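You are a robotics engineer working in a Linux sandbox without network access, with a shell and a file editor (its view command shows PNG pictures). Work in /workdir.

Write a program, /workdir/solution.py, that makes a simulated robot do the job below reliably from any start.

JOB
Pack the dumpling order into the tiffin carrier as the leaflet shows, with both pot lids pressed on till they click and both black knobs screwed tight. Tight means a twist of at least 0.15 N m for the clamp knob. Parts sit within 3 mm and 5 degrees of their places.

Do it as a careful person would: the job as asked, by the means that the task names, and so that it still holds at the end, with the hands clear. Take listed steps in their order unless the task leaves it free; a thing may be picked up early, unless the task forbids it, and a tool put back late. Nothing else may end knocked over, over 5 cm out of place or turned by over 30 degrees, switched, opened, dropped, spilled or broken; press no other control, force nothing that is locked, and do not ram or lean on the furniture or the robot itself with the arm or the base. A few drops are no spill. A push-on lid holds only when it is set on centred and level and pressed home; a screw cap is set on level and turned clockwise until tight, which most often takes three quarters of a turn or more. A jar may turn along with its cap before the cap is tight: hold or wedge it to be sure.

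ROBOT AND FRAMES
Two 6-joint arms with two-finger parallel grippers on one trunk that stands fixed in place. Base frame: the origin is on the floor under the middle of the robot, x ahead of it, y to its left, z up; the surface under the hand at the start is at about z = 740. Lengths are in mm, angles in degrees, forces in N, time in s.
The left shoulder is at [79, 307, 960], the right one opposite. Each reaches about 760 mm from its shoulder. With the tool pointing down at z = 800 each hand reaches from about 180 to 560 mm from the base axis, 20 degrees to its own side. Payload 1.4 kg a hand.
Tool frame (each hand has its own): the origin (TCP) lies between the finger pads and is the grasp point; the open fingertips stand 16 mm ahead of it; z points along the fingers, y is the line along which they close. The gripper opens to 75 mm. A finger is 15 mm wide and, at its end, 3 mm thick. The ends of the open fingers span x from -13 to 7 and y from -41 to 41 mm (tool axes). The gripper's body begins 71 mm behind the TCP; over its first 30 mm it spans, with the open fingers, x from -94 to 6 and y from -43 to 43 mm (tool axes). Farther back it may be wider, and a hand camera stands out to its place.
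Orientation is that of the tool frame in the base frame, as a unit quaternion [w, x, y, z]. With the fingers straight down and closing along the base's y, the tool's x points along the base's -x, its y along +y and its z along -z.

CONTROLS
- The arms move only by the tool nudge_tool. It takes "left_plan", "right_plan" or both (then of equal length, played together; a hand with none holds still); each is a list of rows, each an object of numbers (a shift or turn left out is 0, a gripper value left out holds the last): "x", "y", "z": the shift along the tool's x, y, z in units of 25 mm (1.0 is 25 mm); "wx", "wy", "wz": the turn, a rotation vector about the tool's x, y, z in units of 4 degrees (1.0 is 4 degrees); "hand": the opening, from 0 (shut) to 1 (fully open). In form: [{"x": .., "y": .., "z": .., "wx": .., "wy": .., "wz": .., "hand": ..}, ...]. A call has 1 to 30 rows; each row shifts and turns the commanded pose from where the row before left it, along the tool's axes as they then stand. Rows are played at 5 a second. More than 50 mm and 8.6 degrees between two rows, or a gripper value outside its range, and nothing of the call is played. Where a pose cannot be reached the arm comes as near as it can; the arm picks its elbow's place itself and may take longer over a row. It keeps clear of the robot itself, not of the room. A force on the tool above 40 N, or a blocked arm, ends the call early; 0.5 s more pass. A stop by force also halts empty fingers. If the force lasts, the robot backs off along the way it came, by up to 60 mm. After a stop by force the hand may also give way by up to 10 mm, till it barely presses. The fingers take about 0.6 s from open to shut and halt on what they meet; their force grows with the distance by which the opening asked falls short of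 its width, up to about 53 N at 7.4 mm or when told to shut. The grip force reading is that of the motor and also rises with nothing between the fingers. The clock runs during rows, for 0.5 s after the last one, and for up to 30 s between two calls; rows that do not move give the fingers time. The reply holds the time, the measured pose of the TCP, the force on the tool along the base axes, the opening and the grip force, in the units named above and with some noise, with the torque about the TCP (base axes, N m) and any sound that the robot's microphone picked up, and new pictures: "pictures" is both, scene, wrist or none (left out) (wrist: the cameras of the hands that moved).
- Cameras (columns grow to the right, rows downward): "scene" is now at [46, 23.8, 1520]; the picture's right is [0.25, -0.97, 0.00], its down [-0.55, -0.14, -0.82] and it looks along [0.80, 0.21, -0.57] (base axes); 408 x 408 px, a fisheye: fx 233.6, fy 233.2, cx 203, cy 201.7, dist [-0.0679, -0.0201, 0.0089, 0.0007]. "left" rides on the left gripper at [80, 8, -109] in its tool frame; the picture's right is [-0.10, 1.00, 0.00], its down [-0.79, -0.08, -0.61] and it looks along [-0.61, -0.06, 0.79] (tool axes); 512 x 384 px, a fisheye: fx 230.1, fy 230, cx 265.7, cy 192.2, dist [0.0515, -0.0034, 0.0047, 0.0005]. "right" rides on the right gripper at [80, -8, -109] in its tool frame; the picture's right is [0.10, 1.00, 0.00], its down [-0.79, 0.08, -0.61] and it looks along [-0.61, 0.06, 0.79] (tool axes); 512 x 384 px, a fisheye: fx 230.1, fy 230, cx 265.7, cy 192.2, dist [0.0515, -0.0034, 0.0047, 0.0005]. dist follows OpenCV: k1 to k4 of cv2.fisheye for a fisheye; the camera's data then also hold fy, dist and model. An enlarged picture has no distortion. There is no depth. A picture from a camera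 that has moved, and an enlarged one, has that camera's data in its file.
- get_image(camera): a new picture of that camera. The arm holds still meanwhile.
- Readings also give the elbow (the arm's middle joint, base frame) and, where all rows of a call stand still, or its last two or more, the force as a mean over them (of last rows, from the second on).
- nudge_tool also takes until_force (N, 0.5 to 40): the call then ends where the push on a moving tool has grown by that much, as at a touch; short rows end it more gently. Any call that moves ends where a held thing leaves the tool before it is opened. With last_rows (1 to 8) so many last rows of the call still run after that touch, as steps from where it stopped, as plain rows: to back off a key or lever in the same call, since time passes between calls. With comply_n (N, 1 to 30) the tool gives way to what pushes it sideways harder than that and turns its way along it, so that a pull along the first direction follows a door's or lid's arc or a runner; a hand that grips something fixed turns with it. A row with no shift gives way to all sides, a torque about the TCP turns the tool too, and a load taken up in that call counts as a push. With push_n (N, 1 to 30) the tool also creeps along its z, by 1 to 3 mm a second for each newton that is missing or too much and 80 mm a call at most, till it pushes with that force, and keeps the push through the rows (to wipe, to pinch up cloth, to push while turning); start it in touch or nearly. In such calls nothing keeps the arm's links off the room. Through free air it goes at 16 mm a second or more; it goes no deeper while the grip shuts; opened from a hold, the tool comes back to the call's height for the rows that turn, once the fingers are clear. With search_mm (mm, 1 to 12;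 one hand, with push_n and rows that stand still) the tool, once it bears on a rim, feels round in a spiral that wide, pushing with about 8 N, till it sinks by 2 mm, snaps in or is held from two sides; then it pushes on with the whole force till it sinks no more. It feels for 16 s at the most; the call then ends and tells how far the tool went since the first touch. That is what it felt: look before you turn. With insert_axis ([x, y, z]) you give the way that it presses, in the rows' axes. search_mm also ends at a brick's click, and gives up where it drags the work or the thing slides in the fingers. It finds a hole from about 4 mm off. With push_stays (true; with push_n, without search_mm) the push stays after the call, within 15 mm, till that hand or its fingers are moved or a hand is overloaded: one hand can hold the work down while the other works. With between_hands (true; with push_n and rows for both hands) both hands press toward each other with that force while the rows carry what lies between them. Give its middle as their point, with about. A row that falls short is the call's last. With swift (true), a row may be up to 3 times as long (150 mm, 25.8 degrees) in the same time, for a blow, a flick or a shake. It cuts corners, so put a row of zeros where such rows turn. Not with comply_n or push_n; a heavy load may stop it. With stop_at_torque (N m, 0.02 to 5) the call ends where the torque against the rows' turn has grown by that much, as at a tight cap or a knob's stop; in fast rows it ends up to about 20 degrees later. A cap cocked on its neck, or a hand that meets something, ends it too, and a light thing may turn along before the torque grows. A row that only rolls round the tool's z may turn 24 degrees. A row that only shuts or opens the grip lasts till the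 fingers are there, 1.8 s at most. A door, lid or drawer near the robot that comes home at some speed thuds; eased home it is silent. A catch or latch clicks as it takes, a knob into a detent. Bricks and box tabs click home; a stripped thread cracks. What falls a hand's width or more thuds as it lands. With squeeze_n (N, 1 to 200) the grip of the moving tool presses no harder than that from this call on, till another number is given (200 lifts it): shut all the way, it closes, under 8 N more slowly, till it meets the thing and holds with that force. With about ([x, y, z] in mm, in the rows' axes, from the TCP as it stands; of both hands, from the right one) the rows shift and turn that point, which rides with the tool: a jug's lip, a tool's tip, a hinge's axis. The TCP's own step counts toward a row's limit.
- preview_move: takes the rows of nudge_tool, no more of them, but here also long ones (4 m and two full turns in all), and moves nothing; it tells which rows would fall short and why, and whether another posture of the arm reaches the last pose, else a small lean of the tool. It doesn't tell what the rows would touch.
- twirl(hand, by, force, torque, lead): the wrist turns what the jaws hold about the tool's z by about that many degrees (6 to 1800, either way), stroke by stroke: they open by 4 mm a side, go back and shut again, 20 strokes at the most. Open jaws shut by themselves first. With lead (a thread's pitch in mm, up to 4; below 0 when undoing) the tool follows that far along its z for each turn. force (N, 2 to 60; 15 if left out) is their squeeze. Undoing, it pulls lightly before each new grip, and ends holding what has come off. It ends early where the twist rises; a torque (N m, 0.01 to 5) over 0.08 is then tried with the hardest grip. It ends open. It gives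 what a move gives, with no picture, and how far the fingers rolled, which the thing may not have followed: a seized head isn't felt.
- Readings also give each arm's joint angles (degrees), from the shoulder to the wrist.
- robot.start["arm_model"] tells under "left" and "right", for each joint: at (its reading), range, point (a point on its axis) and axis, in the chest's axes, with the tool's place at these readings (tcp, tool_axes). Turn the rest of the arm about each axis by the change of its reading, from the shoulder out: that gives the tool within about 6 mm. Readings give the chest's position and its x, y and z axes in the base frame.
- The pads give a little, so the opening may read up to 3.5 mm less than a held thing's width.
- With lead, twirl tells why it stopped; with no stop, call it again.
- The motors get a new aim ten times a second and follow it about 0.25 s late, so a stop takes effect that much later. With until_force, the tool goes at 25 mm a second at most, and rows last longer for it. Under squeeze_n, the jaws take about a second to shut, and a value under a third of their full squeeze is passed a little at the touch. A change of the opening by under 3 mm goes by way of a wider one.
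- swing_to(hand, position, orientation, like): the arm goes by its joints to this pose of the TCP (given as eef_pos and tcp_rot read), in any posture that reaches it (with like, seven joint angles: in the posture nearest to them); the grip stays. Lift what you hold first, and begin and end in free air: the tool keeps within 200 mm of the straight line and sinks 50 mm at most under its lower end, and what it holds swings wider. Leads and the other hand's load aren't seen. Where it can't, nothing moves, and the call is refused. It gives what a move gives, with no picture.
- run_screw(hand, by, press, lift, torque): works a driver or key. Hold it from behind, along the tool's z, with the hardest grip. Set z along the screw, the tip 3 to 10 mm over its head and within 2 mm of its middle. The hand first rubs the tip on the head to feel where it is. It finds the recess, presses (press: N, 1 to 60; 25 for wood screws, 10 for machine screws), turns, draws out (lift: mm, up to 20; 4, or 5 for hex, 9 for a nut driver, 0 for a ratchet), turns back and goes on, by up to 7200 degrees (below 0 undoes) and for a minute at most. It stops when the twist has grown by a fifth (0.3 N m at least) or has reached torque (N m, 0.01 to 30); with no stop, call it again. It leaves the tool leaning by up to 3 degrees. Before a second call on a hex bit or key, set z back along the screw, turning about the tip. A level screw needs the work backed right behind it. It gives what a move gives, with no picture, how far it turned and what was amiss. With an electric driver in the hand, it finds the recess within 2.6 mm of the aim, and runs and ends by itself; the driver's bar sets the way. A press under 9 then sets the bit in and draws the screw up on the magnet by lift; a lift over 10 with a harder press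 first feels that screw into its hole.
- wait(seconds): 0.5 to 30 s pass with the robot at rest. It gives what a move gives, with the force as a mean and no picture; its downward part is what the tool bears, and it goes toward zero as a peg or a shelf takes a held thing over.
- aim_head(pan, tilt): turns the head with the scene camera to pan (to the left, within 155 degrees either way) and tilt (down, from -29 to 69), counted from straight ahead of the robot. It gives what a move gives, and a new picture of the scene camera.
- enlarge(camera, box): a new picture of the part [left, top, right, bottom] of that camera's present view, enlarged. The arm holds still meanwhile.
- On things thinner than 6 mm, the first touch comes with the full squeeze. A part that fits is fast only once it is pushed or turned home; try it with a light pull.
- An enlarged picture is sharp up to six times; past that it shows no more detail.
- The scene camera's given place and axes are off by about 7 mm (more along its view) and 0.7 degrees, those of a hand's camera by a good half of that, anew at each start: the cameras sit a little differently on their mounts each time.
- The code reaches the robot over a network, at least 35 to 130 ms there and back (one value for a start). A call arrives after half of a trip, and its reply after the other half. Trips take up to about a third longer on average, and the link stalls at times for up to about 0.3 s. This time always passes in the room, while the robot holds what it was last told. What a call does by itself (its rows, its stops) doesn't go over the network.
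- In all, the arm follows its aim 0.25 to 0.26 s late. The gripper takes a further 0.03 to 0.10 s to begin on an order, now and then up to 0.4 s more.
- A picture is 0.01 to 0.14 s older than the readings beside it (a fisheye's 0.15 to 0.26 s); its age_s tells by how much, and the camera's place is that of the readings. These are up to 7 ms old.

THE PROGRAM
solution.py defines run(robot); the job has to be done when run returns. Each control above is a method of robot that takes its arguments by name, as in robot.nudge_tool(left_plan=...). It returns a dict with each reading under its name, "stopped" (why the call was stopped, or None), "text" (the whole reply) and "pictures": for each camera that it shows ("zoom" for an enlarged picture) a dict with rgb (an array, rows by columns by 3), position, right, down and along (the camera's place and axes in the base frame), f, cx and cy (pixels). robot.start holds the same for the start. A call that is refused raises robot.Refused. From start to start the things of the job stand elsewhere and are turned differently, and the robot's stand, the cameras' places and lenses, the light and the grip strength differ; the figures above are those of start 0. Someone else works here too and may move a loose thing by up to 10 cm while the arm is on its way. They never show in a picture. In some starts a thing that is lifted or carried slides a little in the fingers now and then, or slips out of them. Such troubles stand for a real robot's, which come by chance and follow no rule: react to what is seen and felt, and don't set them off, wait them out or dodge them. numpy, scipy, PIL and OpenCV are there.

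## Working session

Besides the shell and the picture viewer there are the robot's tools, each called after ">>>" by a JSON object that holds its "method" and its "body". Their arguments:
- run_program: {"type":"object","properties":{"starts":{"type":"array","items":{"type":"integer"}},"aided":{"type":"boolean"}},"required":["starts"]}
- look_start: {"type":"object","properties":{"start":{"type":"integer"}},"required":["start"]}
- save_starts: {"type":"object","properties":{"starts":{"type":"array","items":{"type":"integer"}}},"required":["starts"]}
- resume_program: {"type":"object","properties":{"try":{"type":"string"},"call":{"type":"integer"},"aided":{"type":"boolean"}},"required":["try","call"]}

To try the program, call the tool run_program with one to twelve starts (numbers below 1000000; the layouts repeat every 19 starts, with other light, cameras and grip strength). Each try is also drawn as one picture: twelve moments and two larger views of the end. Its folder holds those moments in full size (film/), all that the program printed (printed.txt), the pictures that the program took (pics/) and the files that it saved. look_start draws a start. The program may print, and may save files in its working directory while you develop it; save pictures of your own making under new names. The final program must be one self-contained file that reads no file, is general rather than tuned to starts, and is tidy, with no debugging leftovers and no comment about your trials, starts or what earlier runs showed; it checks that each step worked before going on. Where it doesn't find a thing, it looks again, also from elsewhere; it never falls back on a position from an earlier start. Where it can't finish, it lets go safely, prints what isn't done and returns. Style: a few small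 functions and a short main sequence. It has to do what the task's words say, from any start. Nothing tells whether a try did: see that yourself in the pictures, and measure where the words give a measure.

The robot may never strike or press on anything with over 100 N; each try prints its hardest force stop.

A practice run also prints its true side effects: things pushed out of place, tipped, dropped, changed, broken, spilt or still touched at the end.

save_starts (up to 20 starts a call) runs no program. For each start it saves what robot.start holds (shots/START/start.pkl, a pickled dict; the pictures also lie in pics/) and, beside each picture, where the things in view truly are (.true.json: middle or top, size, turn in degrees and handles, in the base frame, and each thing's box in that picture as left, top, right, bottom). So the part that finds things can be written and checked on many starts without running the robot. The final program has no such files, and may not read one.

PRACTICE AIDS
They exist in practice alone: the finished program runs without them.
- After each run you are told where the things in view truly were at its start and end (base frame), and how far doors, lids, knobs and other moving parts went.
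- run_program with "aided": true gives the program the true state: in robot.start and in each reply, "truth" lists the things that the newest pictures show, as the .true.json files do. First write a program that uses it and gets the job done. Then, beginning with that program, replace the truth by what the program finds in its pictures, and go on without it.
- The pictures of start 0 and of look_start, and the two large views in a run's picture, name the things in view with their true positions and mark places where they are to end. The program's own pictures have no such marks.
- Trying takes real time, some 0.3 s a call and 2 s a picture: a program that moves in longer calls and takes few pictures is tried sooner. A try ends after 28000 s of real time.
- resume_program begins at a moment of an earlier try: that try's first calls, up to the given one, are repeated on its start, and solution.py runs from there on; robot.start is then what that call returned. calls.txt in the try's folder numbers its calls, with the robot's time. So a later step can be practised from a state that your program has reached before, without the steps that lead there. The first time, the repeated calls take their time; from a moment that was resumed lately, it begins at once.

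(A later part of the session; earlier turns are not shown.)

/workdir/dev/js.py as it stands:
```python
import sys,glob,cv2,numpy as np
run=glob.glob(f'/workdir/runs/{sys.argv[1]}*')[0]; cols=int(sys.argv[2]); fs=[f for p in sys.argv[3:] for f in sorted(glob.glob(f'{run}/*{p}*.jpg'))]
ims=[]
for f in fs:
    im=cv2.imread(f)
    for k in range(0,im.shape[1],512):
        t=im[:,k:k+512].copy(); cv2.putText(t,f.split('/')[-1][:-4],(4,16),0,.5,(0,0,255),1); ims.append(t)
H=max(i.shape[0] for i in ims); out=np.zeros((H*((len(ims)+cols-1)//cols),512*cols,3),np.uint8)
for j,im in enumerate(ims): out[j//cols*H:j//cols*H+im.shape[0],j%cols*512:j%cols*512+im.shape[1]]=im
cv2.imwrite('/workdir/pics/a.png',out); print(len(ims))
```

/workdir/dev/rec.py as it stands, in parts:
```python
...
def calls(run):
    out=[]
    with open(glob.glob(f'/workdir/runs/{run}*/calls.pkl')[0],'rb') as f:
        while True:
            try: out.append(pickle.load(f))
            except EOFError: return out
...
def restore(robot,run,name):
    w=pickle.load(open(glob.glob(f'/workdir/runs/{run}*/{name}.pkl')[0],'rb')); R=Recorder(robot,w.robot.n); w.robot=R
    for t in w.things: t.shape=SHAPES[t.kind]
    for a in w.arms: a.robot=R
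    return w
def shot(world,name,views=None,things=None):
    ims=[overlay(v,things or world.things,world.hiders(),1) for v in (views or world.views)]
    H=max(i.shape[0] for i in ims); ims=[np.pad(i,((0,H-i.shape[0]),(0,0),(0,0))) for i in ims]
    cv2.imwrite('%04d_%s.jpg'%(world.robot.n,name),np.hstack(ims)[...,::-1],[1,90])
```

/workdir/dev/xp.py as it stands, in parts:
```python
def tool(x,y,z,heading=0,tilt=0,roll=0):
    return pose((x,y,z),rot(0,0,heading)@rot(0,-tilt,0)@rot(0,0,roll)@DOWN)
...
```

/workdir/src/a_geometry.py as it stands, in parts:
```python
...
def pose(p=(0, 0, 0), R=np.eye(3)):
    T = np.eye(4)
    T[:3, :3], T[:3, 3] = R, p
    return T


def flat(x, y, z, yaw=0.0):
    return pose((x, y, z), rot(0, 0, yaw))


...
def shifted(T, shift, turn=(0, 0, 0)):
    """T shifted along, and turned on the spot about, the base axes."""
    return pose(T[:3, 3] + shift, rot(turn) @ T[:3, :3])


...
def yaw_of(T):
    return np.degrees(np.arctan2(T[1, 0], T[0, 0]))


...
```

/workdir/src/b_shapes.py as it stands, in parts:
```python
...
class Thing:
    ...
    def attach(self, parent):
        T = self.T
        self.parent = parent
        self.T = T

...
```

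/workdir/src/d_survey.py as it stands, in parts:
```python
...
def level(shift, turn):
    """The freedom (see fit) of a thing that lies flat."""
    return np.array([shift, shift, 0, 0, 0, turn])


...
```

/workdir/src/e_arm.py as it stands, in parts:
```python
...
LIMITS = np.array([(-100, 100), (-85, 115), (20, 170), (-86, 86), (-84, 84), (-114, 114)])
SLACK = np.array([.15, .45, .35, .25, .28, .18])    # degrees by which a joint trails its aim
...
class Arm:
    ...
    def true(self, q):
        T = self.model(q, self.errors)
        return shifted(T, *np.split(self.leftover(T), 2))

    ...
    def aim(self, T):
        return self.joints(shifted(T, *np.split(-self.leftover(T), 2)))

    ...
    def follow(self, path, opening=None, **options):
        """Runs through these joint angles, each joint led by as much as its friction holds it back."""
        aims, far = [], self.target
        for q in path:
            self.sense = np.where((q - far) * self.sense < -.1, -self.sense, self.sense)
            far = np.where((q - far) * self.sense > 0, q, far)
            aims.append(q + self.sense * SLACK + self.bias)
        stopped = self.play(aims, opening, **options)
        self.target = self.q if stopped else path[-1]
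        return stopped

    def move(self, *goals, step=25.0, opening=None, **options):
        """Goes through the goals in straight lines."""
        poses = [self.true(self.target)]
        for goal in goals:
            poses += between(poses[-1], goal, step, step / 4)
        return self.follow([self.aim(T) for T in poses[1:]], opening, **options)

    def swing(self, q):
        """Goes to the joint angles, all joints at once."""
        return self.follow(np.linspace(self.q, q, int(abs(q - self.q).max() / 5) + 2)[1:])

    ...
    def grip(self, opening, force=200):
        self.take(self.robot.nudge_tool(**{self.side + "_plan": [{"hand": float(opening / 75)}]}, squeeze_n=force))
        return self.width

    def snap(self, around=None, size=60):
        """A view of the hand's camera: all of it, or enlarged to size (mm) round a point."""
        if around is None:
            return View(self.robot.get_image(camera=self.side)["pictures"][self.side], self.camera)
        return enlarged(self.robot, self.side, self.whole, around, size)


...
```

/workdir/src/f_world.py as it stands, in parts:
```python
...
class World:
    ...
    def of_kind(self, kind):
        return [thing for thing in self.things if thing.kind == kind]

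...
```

```bash
cd /workdir/dev; head -12 ../runs/015*/printed.txt; python3 js.py 015 4 at shut lifted level 0080 scene; cat > q3.py <<'E'
from load import *
for n,name,k,r,dt in calls('015'):
    if n in (69,71,72,73,103,104,105): print(n,name,r['text'][:90].replace('\n',' '),[l for l in r['text'].split('\n') if ':' not in l[:28] or 'row' in l])
E
python3 q3.py
```

```text
red tin 26.156159189000803 [-5.15 63.89 54.8  59.84 -0.4  84.43] [561.94 298.44 771.3 ]
[36] pre 0.70 hand [-0.4  0.3  1.5  0.1 -0.4  0.4] | red tin 0.72/478 [ 1.   0.8 -0.  -0.  -0.   0.1]
[38] near 0.64 hand [-0.8 -0.3 -0.1 -0.   0.3 -0.7] | red tin 0.67/381 [-0.1  0.5  0.   0.  -0.  -0. ]
  arrive True 4 [-0.4 -0.5 -0.4  0.   0.1 -0.1] F [-3.4, -0.3, -0.6]
[ 0.26 -0.48  0.96  0.05  0.13 -0.21]
[44] at 0.68 hand [-0.2  0.5 -0.9 -0.1  0.   0.1] | red tin 0.68/375 [-0.5  0.3  0.   0.  -0.  -0.2]
   F [0.17, 0.02, 0.13] [-0.05, 0.02, 0.0] bias [ 0.09  0.24 -0.97  0.62  0.16  0.01]
width 2.6 55.9
[47] shut 0.62 hand [ 0.2  0.1 -0.1  0.   0.1 -0.1] | red tin 0.62/287 [-1.2 -0.1  4.4 -0.8  0.1 -0.4]
   F [0.49, -0.2, -1.64] [0.0, 0.05, 0.0] bias [ 0.09  0.24 -0.97  0.62  0.16  0.01]
[-3.31 -1.36 -3.7  -0.54  1.15  0.11]
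[50] lifted 0.66 hand [-0.2  0.4 -0.9 -0.1  0.1 -0.2] | red tin 0.62/286 [-0.4  0.1 -1.1 -0.2  0.3 -0.4]
9
69 nudge_tool time: 87.9 left_eef_pos: [440.6, 189.7, 888.5] left_tcp_rot: [-0.037, 0.692, 0.72, -0.027] ["left joints allow a turn about the tool's z of: [50.0, -190.0]"]
71 nudge_tool time: 89.6 left_eef_pos: [428.3, 103.2, 912.1] left_tcp_rot: [-0.052, 0.693, 0.717, -0.054 ['left hand out of reach, approached as far as the arm can: row 4 (row 4: joint 4 at its end (1 is at the shoulder); short by 5.0 mm and 0.0 degrees)', "left joints allow a turn about the tool's z of: [60.0, 0.0]"]
72 nudge_tool time: 91.0 left_eef_pos: [429.4, 102.5, 914.0] left_tcp_rot: [-0.049, 0.694, 0.717, -0.054 ["left joints allow a turn about the tool's z of: [60.0, -10.0]"]
73 nudge_tool time: 92.5 left_eef_pos: [379.8, 73.7, 892.2] left_tcp_rot: [-0.103, 0.684, 0.719, -0.068] ["left joints allow a turn about the tool's z of: [60.0, 0.0]"]
103 nudge_tool time: 116.1 left_eef_pos: [463.8, 266.9, 940.0] left_tcp_rot: [0.027, 0.685, 0.725, 0.068] ["left joints allow a turn about the tool's z of: [40.0, -200.0]"]
104 nudge_tool time: 118.7 left_eef_pos: [420.1, 286.8, 854.2] left_tcp_rot: [0.019, 0.684, 0.726, 0.065] ["left joints allow a turn about the tool's z of: [40.0, -200.0]"]
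105 nudge_tool time: 119.7 left_eef_pos: [420.1, 287.2, 854.4] left_tcp_rot: [0.018, 0.684, 0.726, 0.067] ["left joints allow a turn about the tool's z of: [40.0, -200.0]"]
```

View /workdir/pics/a.png

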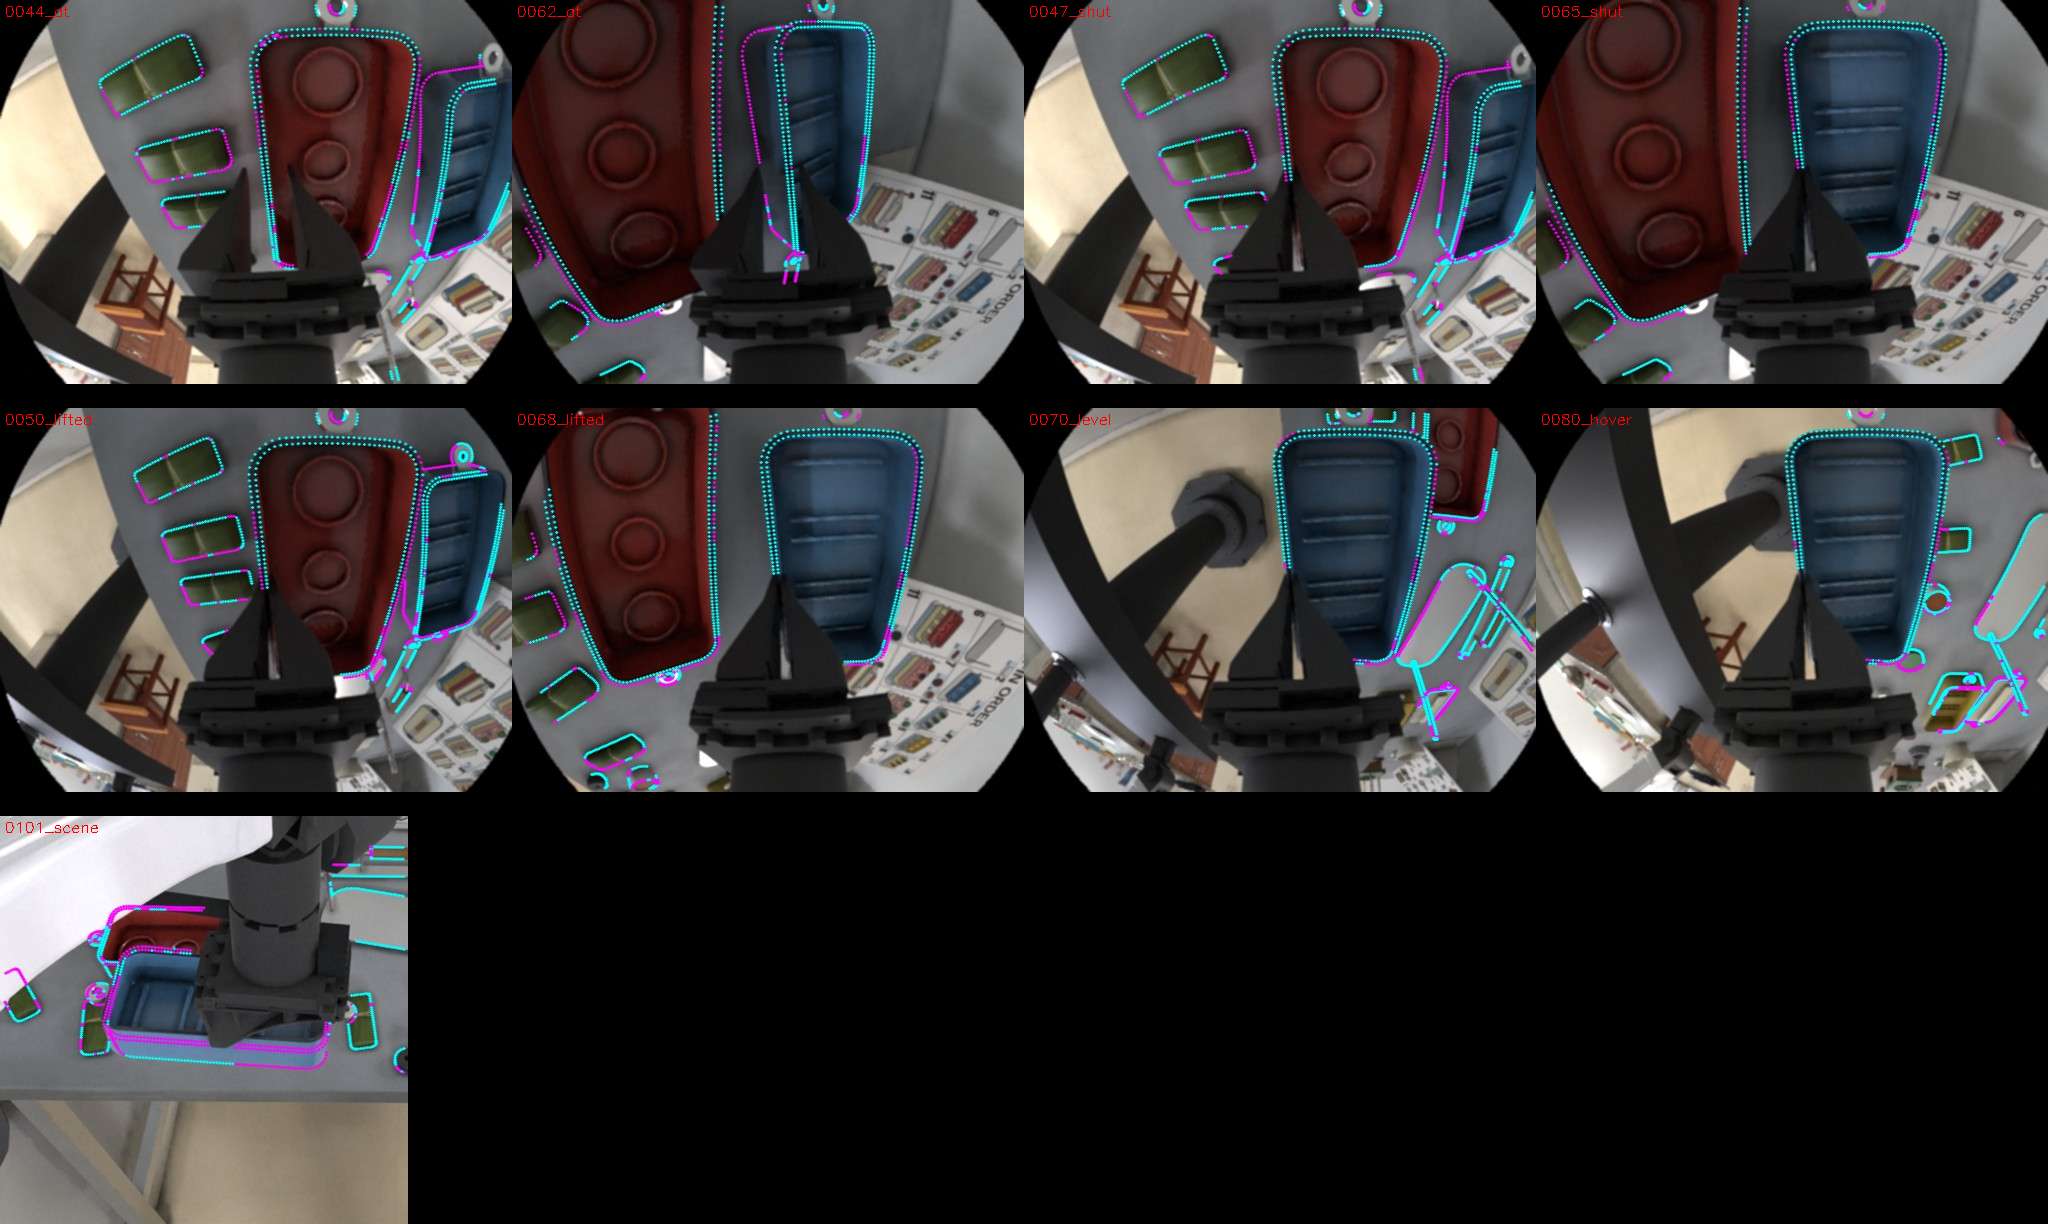

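```bash
cd /workdir; python3 - <<'E'
s=open('src/e_arm.py').read()
s=s.replace("aims.append(q + self.sense * SLACK + self.bias)","aims.append(np.clip(q + self.sense * SLACK + self.bias, *(LIMITS + (-2, 2)).T))")
open('src/e_arm.py','w').write(s)
E
cat > dev/exp.py <<'E'
def experiment(robot):
    w=restore(robot,'014','cal'); a=w.arms[0]; b=w.arms[1]
    b.swing(b.aim(tool(560,-30,900,60,45,0))); lk(w,b,'side')
    N=inv(pose((0,-41,35.3),DOWN))
    for kind,lean,depth,sq in (('blue tin',38,22,200),('blue tin',38,22,20),('red tin',0,11,200),('red tin',0,26,200)):
        t=w.of_kind(kind)[0]
        if np.sin(np.radians(yaw_of(t.T)))>0: t.T=t.T@flat(0,0,0,180)   # x toward -y, y away from the robot
        G=lambda: t.T@pose((0,-41,35.3),rot(lean,0,0)@DOWN)@pose((0,-depth*np.tan(np.radians(lean))/2,depth-16))
        print(kind,lean,depth,sq)
        a.swing(a.aim(shifted(G(),70*UP))); lk(w,a,'pre',{t:level(10,5)},reach=10)
        a.move(G()@pose((0,0,-30)),opening=27); lk(w,a,'near',{t:level(2,1)})
        arr(w,a,G()@pose((0,0,-25))); a.move(G(),step=7); print(gap(G(),a.hand.T)); shot(w,'b_open',[b.snap(a.hand.at,110)])
        h=a.hand.T; print('width',a.grip(0,sq),a.reply['left_gripper_force'],gap(h,a.hand.T)); shot(w,'b_shut',[b.snap(a.hand.at,110)])
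        t.T=a.hand.T@pose((0,0,16-depth))@N; t.attach(a.hand); lk(w,a,'shut',{t:ALL},reach=8); print('in hand',gap(N,t.local))
        a.move(shifted(h,45*UP),step=10); lk(w,a,'lifted',{t:ALL}); print('in hand',gap(N,t.local))
        if lean:
            a.move(shifted(h,100*UP),flat(520,330,850,-90)@inv(N)); lk(w,a,'level',{t:ALL}); print('in hand',gap(N,t.local))
        w.robot.wait(seconds=10); lk(w,a,'later',{t:ALL}); print('in hand',gap(N,t.local))
        if lean: a.move(shifted(h,100*UP))
        a.move(shifted(h,2*UP),step=10); a.grip(27); t.attach(None); t.T=flat(*t.at[:2],TABLE,yaw_of(t.T)); a.bias*=0
        a.move(a.hand.T@pose((0,0,-25)),shifted(a.hand.T,70*UP))
E
```

```text
(no output)
```

>>> {"method": "resume_program", "body": {"try": "014_start13", "call": 33}}

```text
start 13: the program ran to its end; ended at 178 s after 86 calls; force stops 0; side effects: none; picture: runs/016_start13/film.png
truly, at the start (base frame, mm): carrier frame middle [652.0, 37.0, 815.0], turned -102.0 degrees; parcel tin middle [733.0, 283.0, 758.0], turned -78.0 degrees; steamed leaf parcel middle [503.0, 373.0, 748.0], turned 10.0 degrees; steamed leaf parcel middle [510.0, 315.0, 748.0], turned 4.0 degrees; steamed leaf parcel middle [511.0, 265.0, 748.0], turned 2.0 degrees; parcel tin middle [629.0, -242.0, 758.0], turned -88.0 degrees; steamed leaf parcel middle [544.0, 473.0, 748.0], turned -142.0 degrees; steamed leaf parcel middle [508.0, 191.0, 748.0], turned 19.0 degrees; steamed leaf parcel middle [513.0, 86.0, 748.0], turned 10.0 degrees; sauce tin middle [609.0, 298.0, 758.0], turned 89.0 degrees; sauce pot middle [516.0, 4.0, 751.0], turned 76.0 degrees; sauce pot middle [480.0, -232.0, 751.0], turned 57.0 degrees; chilli dish middle [580.0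, -397.0, 750.0], turned -74.0 degrees; tin cover middle [746.0, -252.0, 747.0], turned -90.0 degrees; carrying handle middle [739.0, 51.0, 762.0], turned -90.0 degrees; sauce pot lid middle [511.0, -127.0, 745.0], turned 102.0 degrees
truly, at the end (base frame, mm): carrier frame middle [652.0, 37.0, 815.0], turned -102.0 degrees; parcel tin middle [736.0, 297.0, 758.0], turned -78.0 degrees; steamed leaf parcel middle [503.0, 373.0, 748.0], turned 10.0 degrees; steamed leaf parcel middle [504.0, 316.0, 748.0], turned 2.0 degrees; steamed leaf parcel middle [511.0, 265.0, 748.0], turned 2.0 degrees; parcel tin middle [629.0, -242.0, 758.0], turned -88.0 degrees; steamed leaf parcel middle [544.0, 473.0, 748.0], turned -142.0 degrees; steamed leaf parcel middle [508.0, 191.0, 748.0], turned 19.0 degrees; steamed leaf parcel middle [513.0, 86.0, 748.0], turned 10.0 degrees; sauce tin middle [594.0, 301.0, 758.0], turned 90.0 degrees; sauce pot middle [516.0, 4.0, 751.0], turned 76.0 degrees; sauce pot middle [480.0, -232.0, 751.0], turned 57.0 degrees; tin cover middle [746.0, -252.0, 747.0], turned -90.0 degrees; carrying handle middle [739.0, 51.0, 762.0], turned -90.0 degrees; sauce pot lid middle [511.0, -127.0, 745.0], turned 102.0 degrees; sauce pot lid middle [508.0, -312.0, 745.0], turned -118.0 degrees
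.1] | blue tin 0.72/471 [ 0.6  1.8 -0.   0.   0.  -0.3]
  arrive True 3 [ 0.2  0.2  0.2 -0.2 -0.2 -0.1] F [0.5, 0.5, 0.0]
[ 1.86 -0.14  2.69 -0.05 -0.37  0.07]
width 2.8 23.4 [-1.24  0.61 -3.68  0.21  0.39 -0.26]
[71] shut 0.64 hand [ 0.8 -3.6 -1.8 -0.1  0.2 -0.2] | blue tin 0.64/326 [-3.3 -2.4 -2.7 -0.9  4.3 -0.4]
in hand [ 2.2  -3.53 -7.78  4.19 -0.11  0.21]
[73] lifted 0.68 hand [-1.1  0.4 -0.9 -0.2 -0.3 -0. ] | blue tin 0.76/298 [-1.8  0.5 -0.6 -0.4  0.9  0.3]
in hand [ 2.37 -4.01 -8.27  5.39  0.14  0.02]
[75] level 0.73 hand [ 0.2 -2.4  0.6  0.1  0.  -0.1] | blue tin 0.64/308 [ 1.4 -2.6  0.7 -0.4 -2.5 -0.3]
in hand [ 2.13 -2.8  -8.49  2.83 -0.4   0.32]
[77] later 0.73 hand [-0.1 -0.   0.6  0.   0.2  0.1] | blue tin 0.65/308 [ 0.2  0.5 -1.1  0.9 -0.3  0.1]
in hand [ 2.6  -2.45 -6.9   2.31  0.46  0.24]
red tin 0 11 200
[83] pre 0.72 hand [ 4.   0.9  0.6  0.3 -0.4 -0.6] | red tin 0.72/427 [ 2.2  1.2 -0.   0.   0.  -0.1]
[85] near 0.69 hand [-0.9  0.6  1.5 -0.1  0.2  0. ] | red tin 0.76/406 [-0.3  0.3  0.   0.  -0.   0.1]
  arrive True 3 [-0.8  0.5 -0.1  0.1 -0.   0.3] F [2.6, -0.2, 0.3]
[-1.01  0.68  0.25  0.1  -0.05  0.32]
width 2.4 56.1 [-0.02 -0.08 -0.9  -0.33  0.    0.01]
[93] shut 0.66 hand [-0.2  0.3 -0.4  0.1 -0.  -0.1] | red tin 0.68/303 [-1.3 -0.8  2.5 -0.7 -0.8 -0.8]
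in hand [-1.04 -1.15  2.18 -0.74 -0.76  0.66]
[95] lifted 0.71 hand [ 0.5  0.5 -0.8 -0.2  0.3 -0.1] | red tin 0.69/327 [ 1.9  0.2 -2.6 -0.4 -3.2 -0. ]
in hand [-1.13  0.52  3.77 -4.18 -0.88  0.61]
[97] later 0.72 hand [ 0.3  0.4  0.9 -0.1 -0.1  0. ] | red tin 0.66/300 [-1.8  0.7  3.5  0.3  4.6  0.2]
in hand [-0.82 -1.81  1.37  0.52 -0.56  0.36]
red tin 0 26 200
[102] pre 0.70 hand [-0.4  2.   0.6 -0.1  0.   0.3] | red tin 0.75/420 [-1.   1.7  0.  -0.  -0.   0.8]
[104] near 0.68 hand [ 1.2 -0.1  0.6  0.  -0.5  0.1] | red tin 0.69/362 [-0.3 -0.2  0.   0.  -0.   0.1]
  arrive True 3 [-0.6  0.1 -0.2  0.2  0.1  0.3] F [2.3, -0.6, 0.0]
[-0.12  0.04  3.61  0.21 -0.09  0.28]
width 2.6 55.5 [ 0.35  0.49 -1.94 -0.08 -0.24  0.  ]
[112] shut 0.67 hand [-1.8 -0.8 -1.3  0.1  0.3  0. ] | red tin 0.56/281 [-3.1 -0.8 -0.1 -0.9 -0.3 -0.8]
in hand [ -0.07  -1.23 -11.41  -0.57  -1.06   0.82]
[114] lifted 0.70 hand [ 0.8 -1.8 -1.5 -0.2  0.1 -0.3] | red tin 0.64/310 [ 1.6 -2.2 -1.4 -0.3  0.4  0.6]
in hand [ -0.19  -0.38 -11.56  -0.22  -1.24  -0.13]
[116] later 0.70 hand [-0.1  0.5  2.2  0.  -0.2  0.3] | red tin 0.65/283 [-0.6  0.8  3.1  0.2  0.8  0.4]
in hand [ -0.04  -1.   -12.25   0.8   -1.06  -0.31]
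```

```bash
cd /workdir/dev; grep -v "^\[" ../runs/016*/printed.txt; python3 js.py 016 4 b_
```

```text
blue tin 38 22 200
  arrive True 4 [-0.4  0.2 -0.8 -0.  -0.1 -0.1] F [-3.0, 0.8, 1.1]
width 2.6 56.2 [-1.91 -0.08 -1.32  0.02  0.96 -0.13]
in hand [ 3.19 -3.43 -2.93  3.94 -1.32  0.31]
in hand [ 3.32 -4.79 -4.97  7.23 -0.88 -0.16]
in hand [ 3.07 -1.88 -2.94  0.72 -1.65  0.59]
in hand [ 2.93 -0.48 -1.53 -2.12 -2.04  0.55]
blue tin 38 22 20
  arrive True 3 [ 0.2  0.2  0.2 -0.2 -0.2 -0.1] F [0.5, 0.5, 0.0]
width 2.8 23.4 [-1.24  0.61 -3.68  0.21  0.39 -0.26]
in hand [ 2.2  -3.53 -7.78  4.19 -0.11  0.21]
in hand [ 2.37 -4.01 -8.27  5.39  0.14  0.02]
in hand [ 2.13 -2.8  -8.49  2.83 -0.4   0.32]
in hand [ 2.6  -2.45 -6.9   2.31  0.46  0.24]
red tin 0 11 200
  arrive True 3 [-0.8  0.5 -0.1  0.1 -0.   0.3] F [2.6, -0.2, 0.3]
width 2.4 56.1 [-0.02 -0.08 -0.9  -0.33  0.    0.01]
in hand [-1.04 -1.15  2.18 -0.74 -0.76  0.66]
in hand [-1.13  0.52  3.77 -4.18 -0.88  0.61]
in hand [-0.82 -1.81  1.37  0.52 -0.56  0.36]
red tin 0 26 200
  arrive True 3 [-0.6  0.1 -0.2  0.2  0.1  0.3] F [2.3, -0.6, 0.0]
width 2.6 55.5 [ 0.35  0.49 -1.94 -0.08 -0.24  0.  ]
in hand [ -0.07  -1.23 -11.41  -0.57  -1.06   0.82]
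in hand [ -0.19  -0.38 -11.56  -0.22  -1.24  -0.13]
in hand [ -0.04  -1.   -12.25   0.8   -1.06  -0.31]
8
```

View /workdir/pics/a.png

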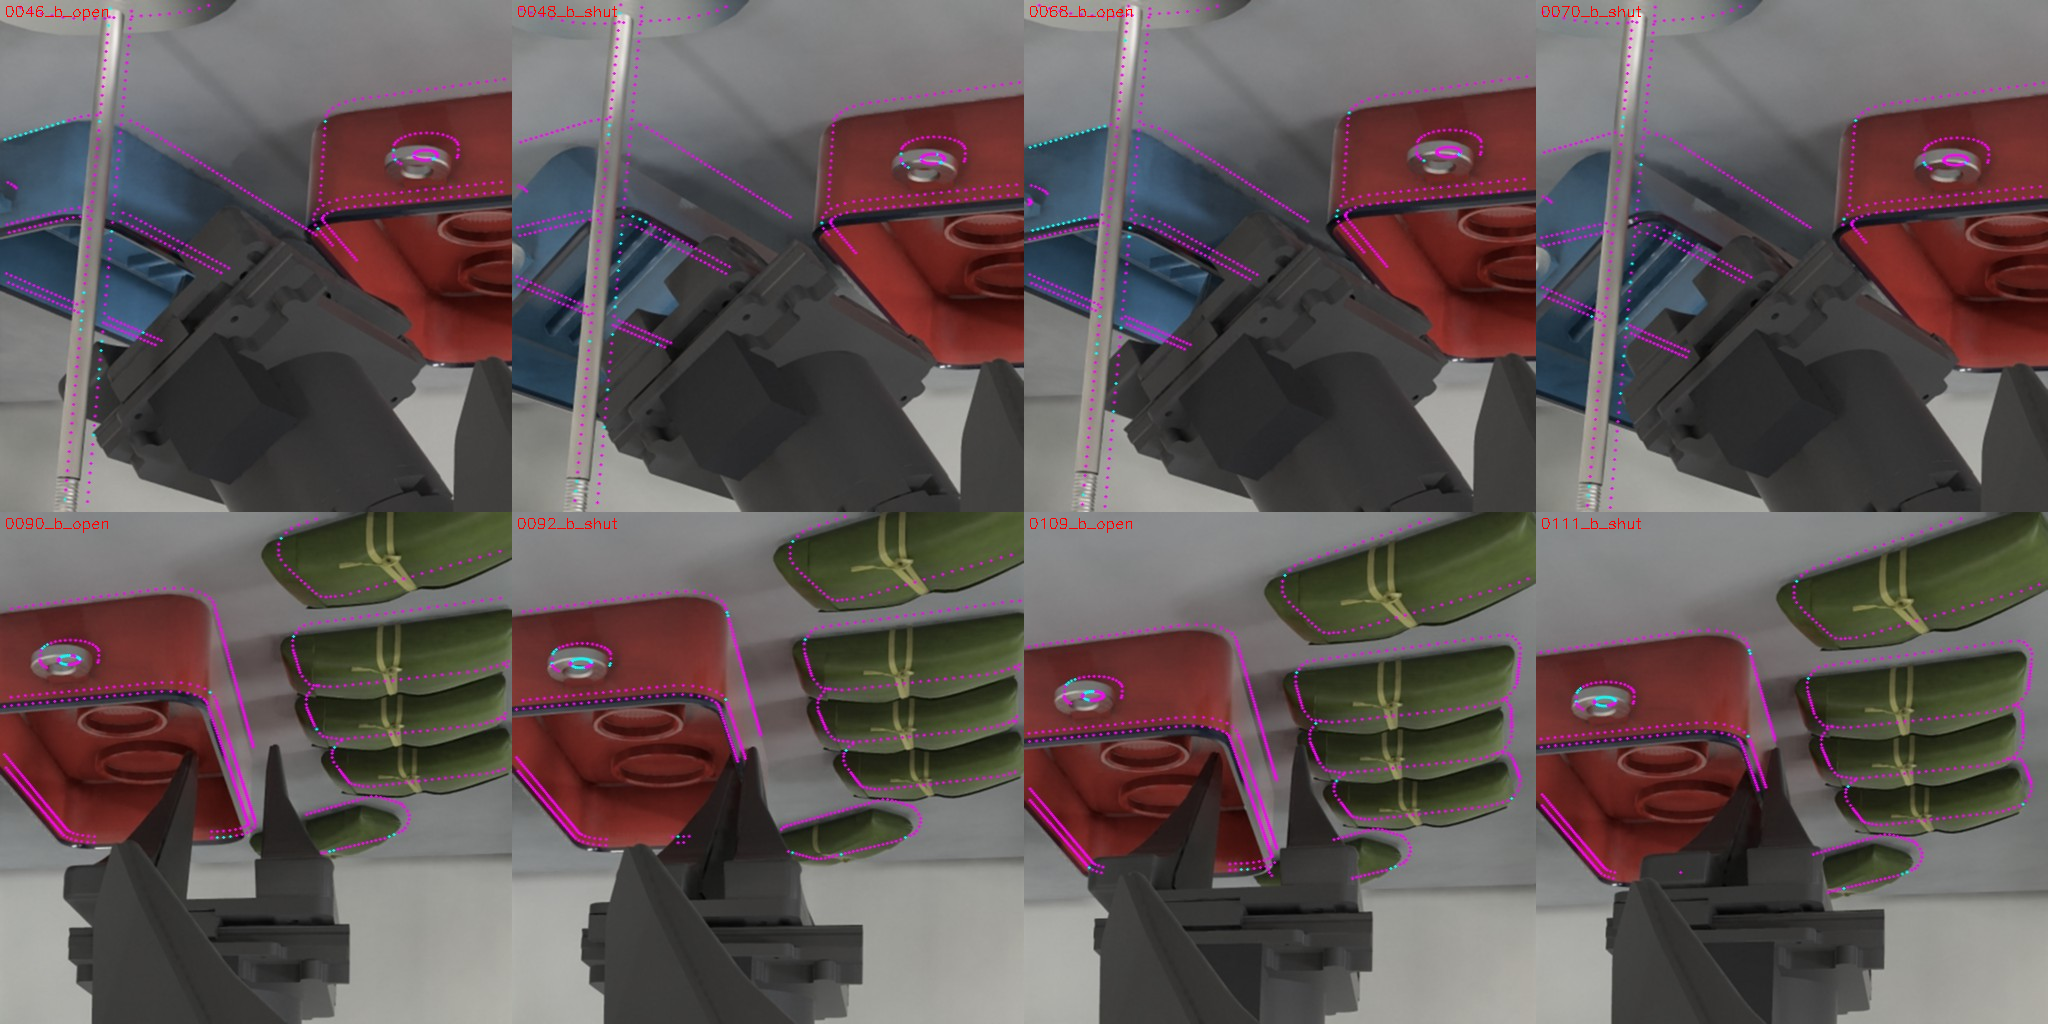

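```bash
cd /workdir/dev; grep side ../runs/016*/printed.txt; python3 js.py 016 2 side; python3 - <<'E'
import json,glob
d=json.load(open(glob.glob('/workdir/shots/7/pics/*scene*.true.json')[0])); 
d=d if isinstance(d,list) else d[list(d)[0]]
print(d[0]); print(d[1])
E
```

```text
[35] side 0.72 hand [ 3.4 -2.9  5.4 -0.8 -0.3 -0.2]
1Traceback (most recent call last):
  File "<stdin>", line 4, in <module>
TypeError: 'float' object is not subscriptable
```

View /workdir/pics/a.png

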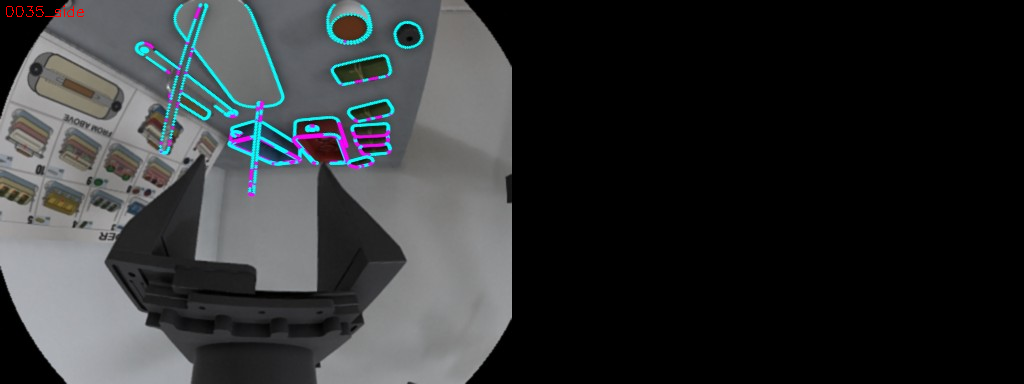

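```bash
cd /workdir/dev; cat > q3.py <<'E'
from load import *
for n,name,k,r,dt in calls('016'):
    if n<50 and 'right_eef_pos' in r: print(n,name,r['time'],r['right_eef_pos'],r['right_joint angles'])
    elif n<50: print(n,name,r['text'][:150].replace('\n',' '))
E
python3 q3.py; ls ../runs/016*/pics | head -5; cat $(ls ../runs/016*/pics/*.json | head -1); echo; cat $(ls ../runs/016*/pics/*zoom*.json | head -1); echo; head -c 900 ../shots/7/pics/*scene*.true.json
```

```text
34 nudge_tool 49.4 [568.2, -30.4, 899.3] [22.6, 47.0, 0.0, 64.0, 31.9, 64.2, -28.3]
35 get_image taken
36 nudge_tool 53.4 [568.6, -29.9, 899.8] [22.6, 46.9, 0.0, 64.0, 31.7, 64.2, -28.3]
37 nudge_tool 54.7 [568.6, -29.9, 899.8] [22.6, 46.9, 0.0, 64.0, 31.7, 64.2, -28.3]
38 get_image taken
39 nudge_tool 56.4 [568.5, -29.3, 899.9] [22.7, 46.9, 0.0, 64.0, 31.7, 64.2, -28.3]
40 get_image taken
41 nudge_tool 58.0 [568.5, -29.3, 899.9] [22.7, 46.9, 0.0, 64.0, 31.7, 64.2, -28.3]
42 nudge_tool 59.5 [568.5, -29.2, 899.9] [22.7, 46.9, 0.0, 64.0, 31.7, 64.2, -28.3]
43 nudge_tool 60.9 [568.5, -29.2, 899.9] [22.7, 46.9, 0.0, 64.0, 31.7, 64.2, -28.3]
44 nudge_tool 62.2 [568.5, -29.2, 899.9] [22.7, 47.0, 0.0, 64.0, 31.7, 64.2, -28.3]
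45 nudge_tool 63.6 [568.5, -29.1, 899.9] [22.7, 47.0, 0.0, 64.0, 31.7, 64.2, -28.3]
46 enlarge 5.63 times; it has an f, cx and cy of its own
47 nudge_tool 64.6 [568.5, -29.1, 899.9] [22.7, 47.0, 0.0, 64.0, 31.7, 64.2, -28.3]
48 enlarge 5.58 times; it has an f, cx and cy of its own
49 get_image taken
043_right.json
043_right.png
047_left.json
047_left.png
049_left.json
{"position": [508.4, -149.5, 922.7], "right": [-0.8988, 0.4357, -0.0479], "down": [0.0195, 0.1491, 0.9886], "along": [0.4379, 0.8876, -0.1425], "f": 230.1, "cx": 265.7, "cy": 192.2, "fy": 230.0, "dist": [0.0515, -0.0034, 0.0047, 0.0005], "model": "fisheye", "age_s": 0.229}
{"position": [508.7, -148.7, 922.7], "right": [-0.8992, 0.4347, -0.0503], "down": [0.016, 0.1477, 0.9889], "along": [0.4373, 0.8884, -0.1398], "f": 1294.7, "cx": 157.2, "cy": 523.2, "age_s": 0.233}
{"time_s": 0.0, "things": [{"name": "carrier frame", "centre": [574.0, 64.0, 815.0], "size": [212.0, 80.0, 151.0], "yaw": -92.0, "tilt": 0, "foot_top_z": [740.0, 891.0], "box": [158, 215, 213, 248]}, {"name": "parcel tin", "centre": [636.0, 317.0, 758.0], "size": [210.0, 84.0, 36.0], "yaw": -91.0, "tilt": 0, "foot_top_z": [740.0, 776.0], "box": [106, 215, 149, 229]}, {"name": "steamed leaf parcel", "centre": [439.0, 509.0, 748.0], "size": [68.0, 28.0, 17.0], "yaw": 24.0, "tilt": 0, "foot_top_z": [740.0, 757.0], "box": [77, 254, 85, 270]}, {"name": "steamed leaf parcel", "centre": [369.0, 487.0, 748.0], "size": [68.0, 28.0, 17.0], "yaw": 84.0, "tilt": 0, "foot_top_z": [740.0, 757.0], "box": [73, 272, 90, 283]}, {"name": "steamed leaf parcel", "centre": [405.0, 384.0, 748.0], "size": [68.0, 28.0, 17.0], "yaw": 10.0, "tilt": 0, "foot_top_z": [740.0, 757.0]}, {"name": "parcel tin", "centre":
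```

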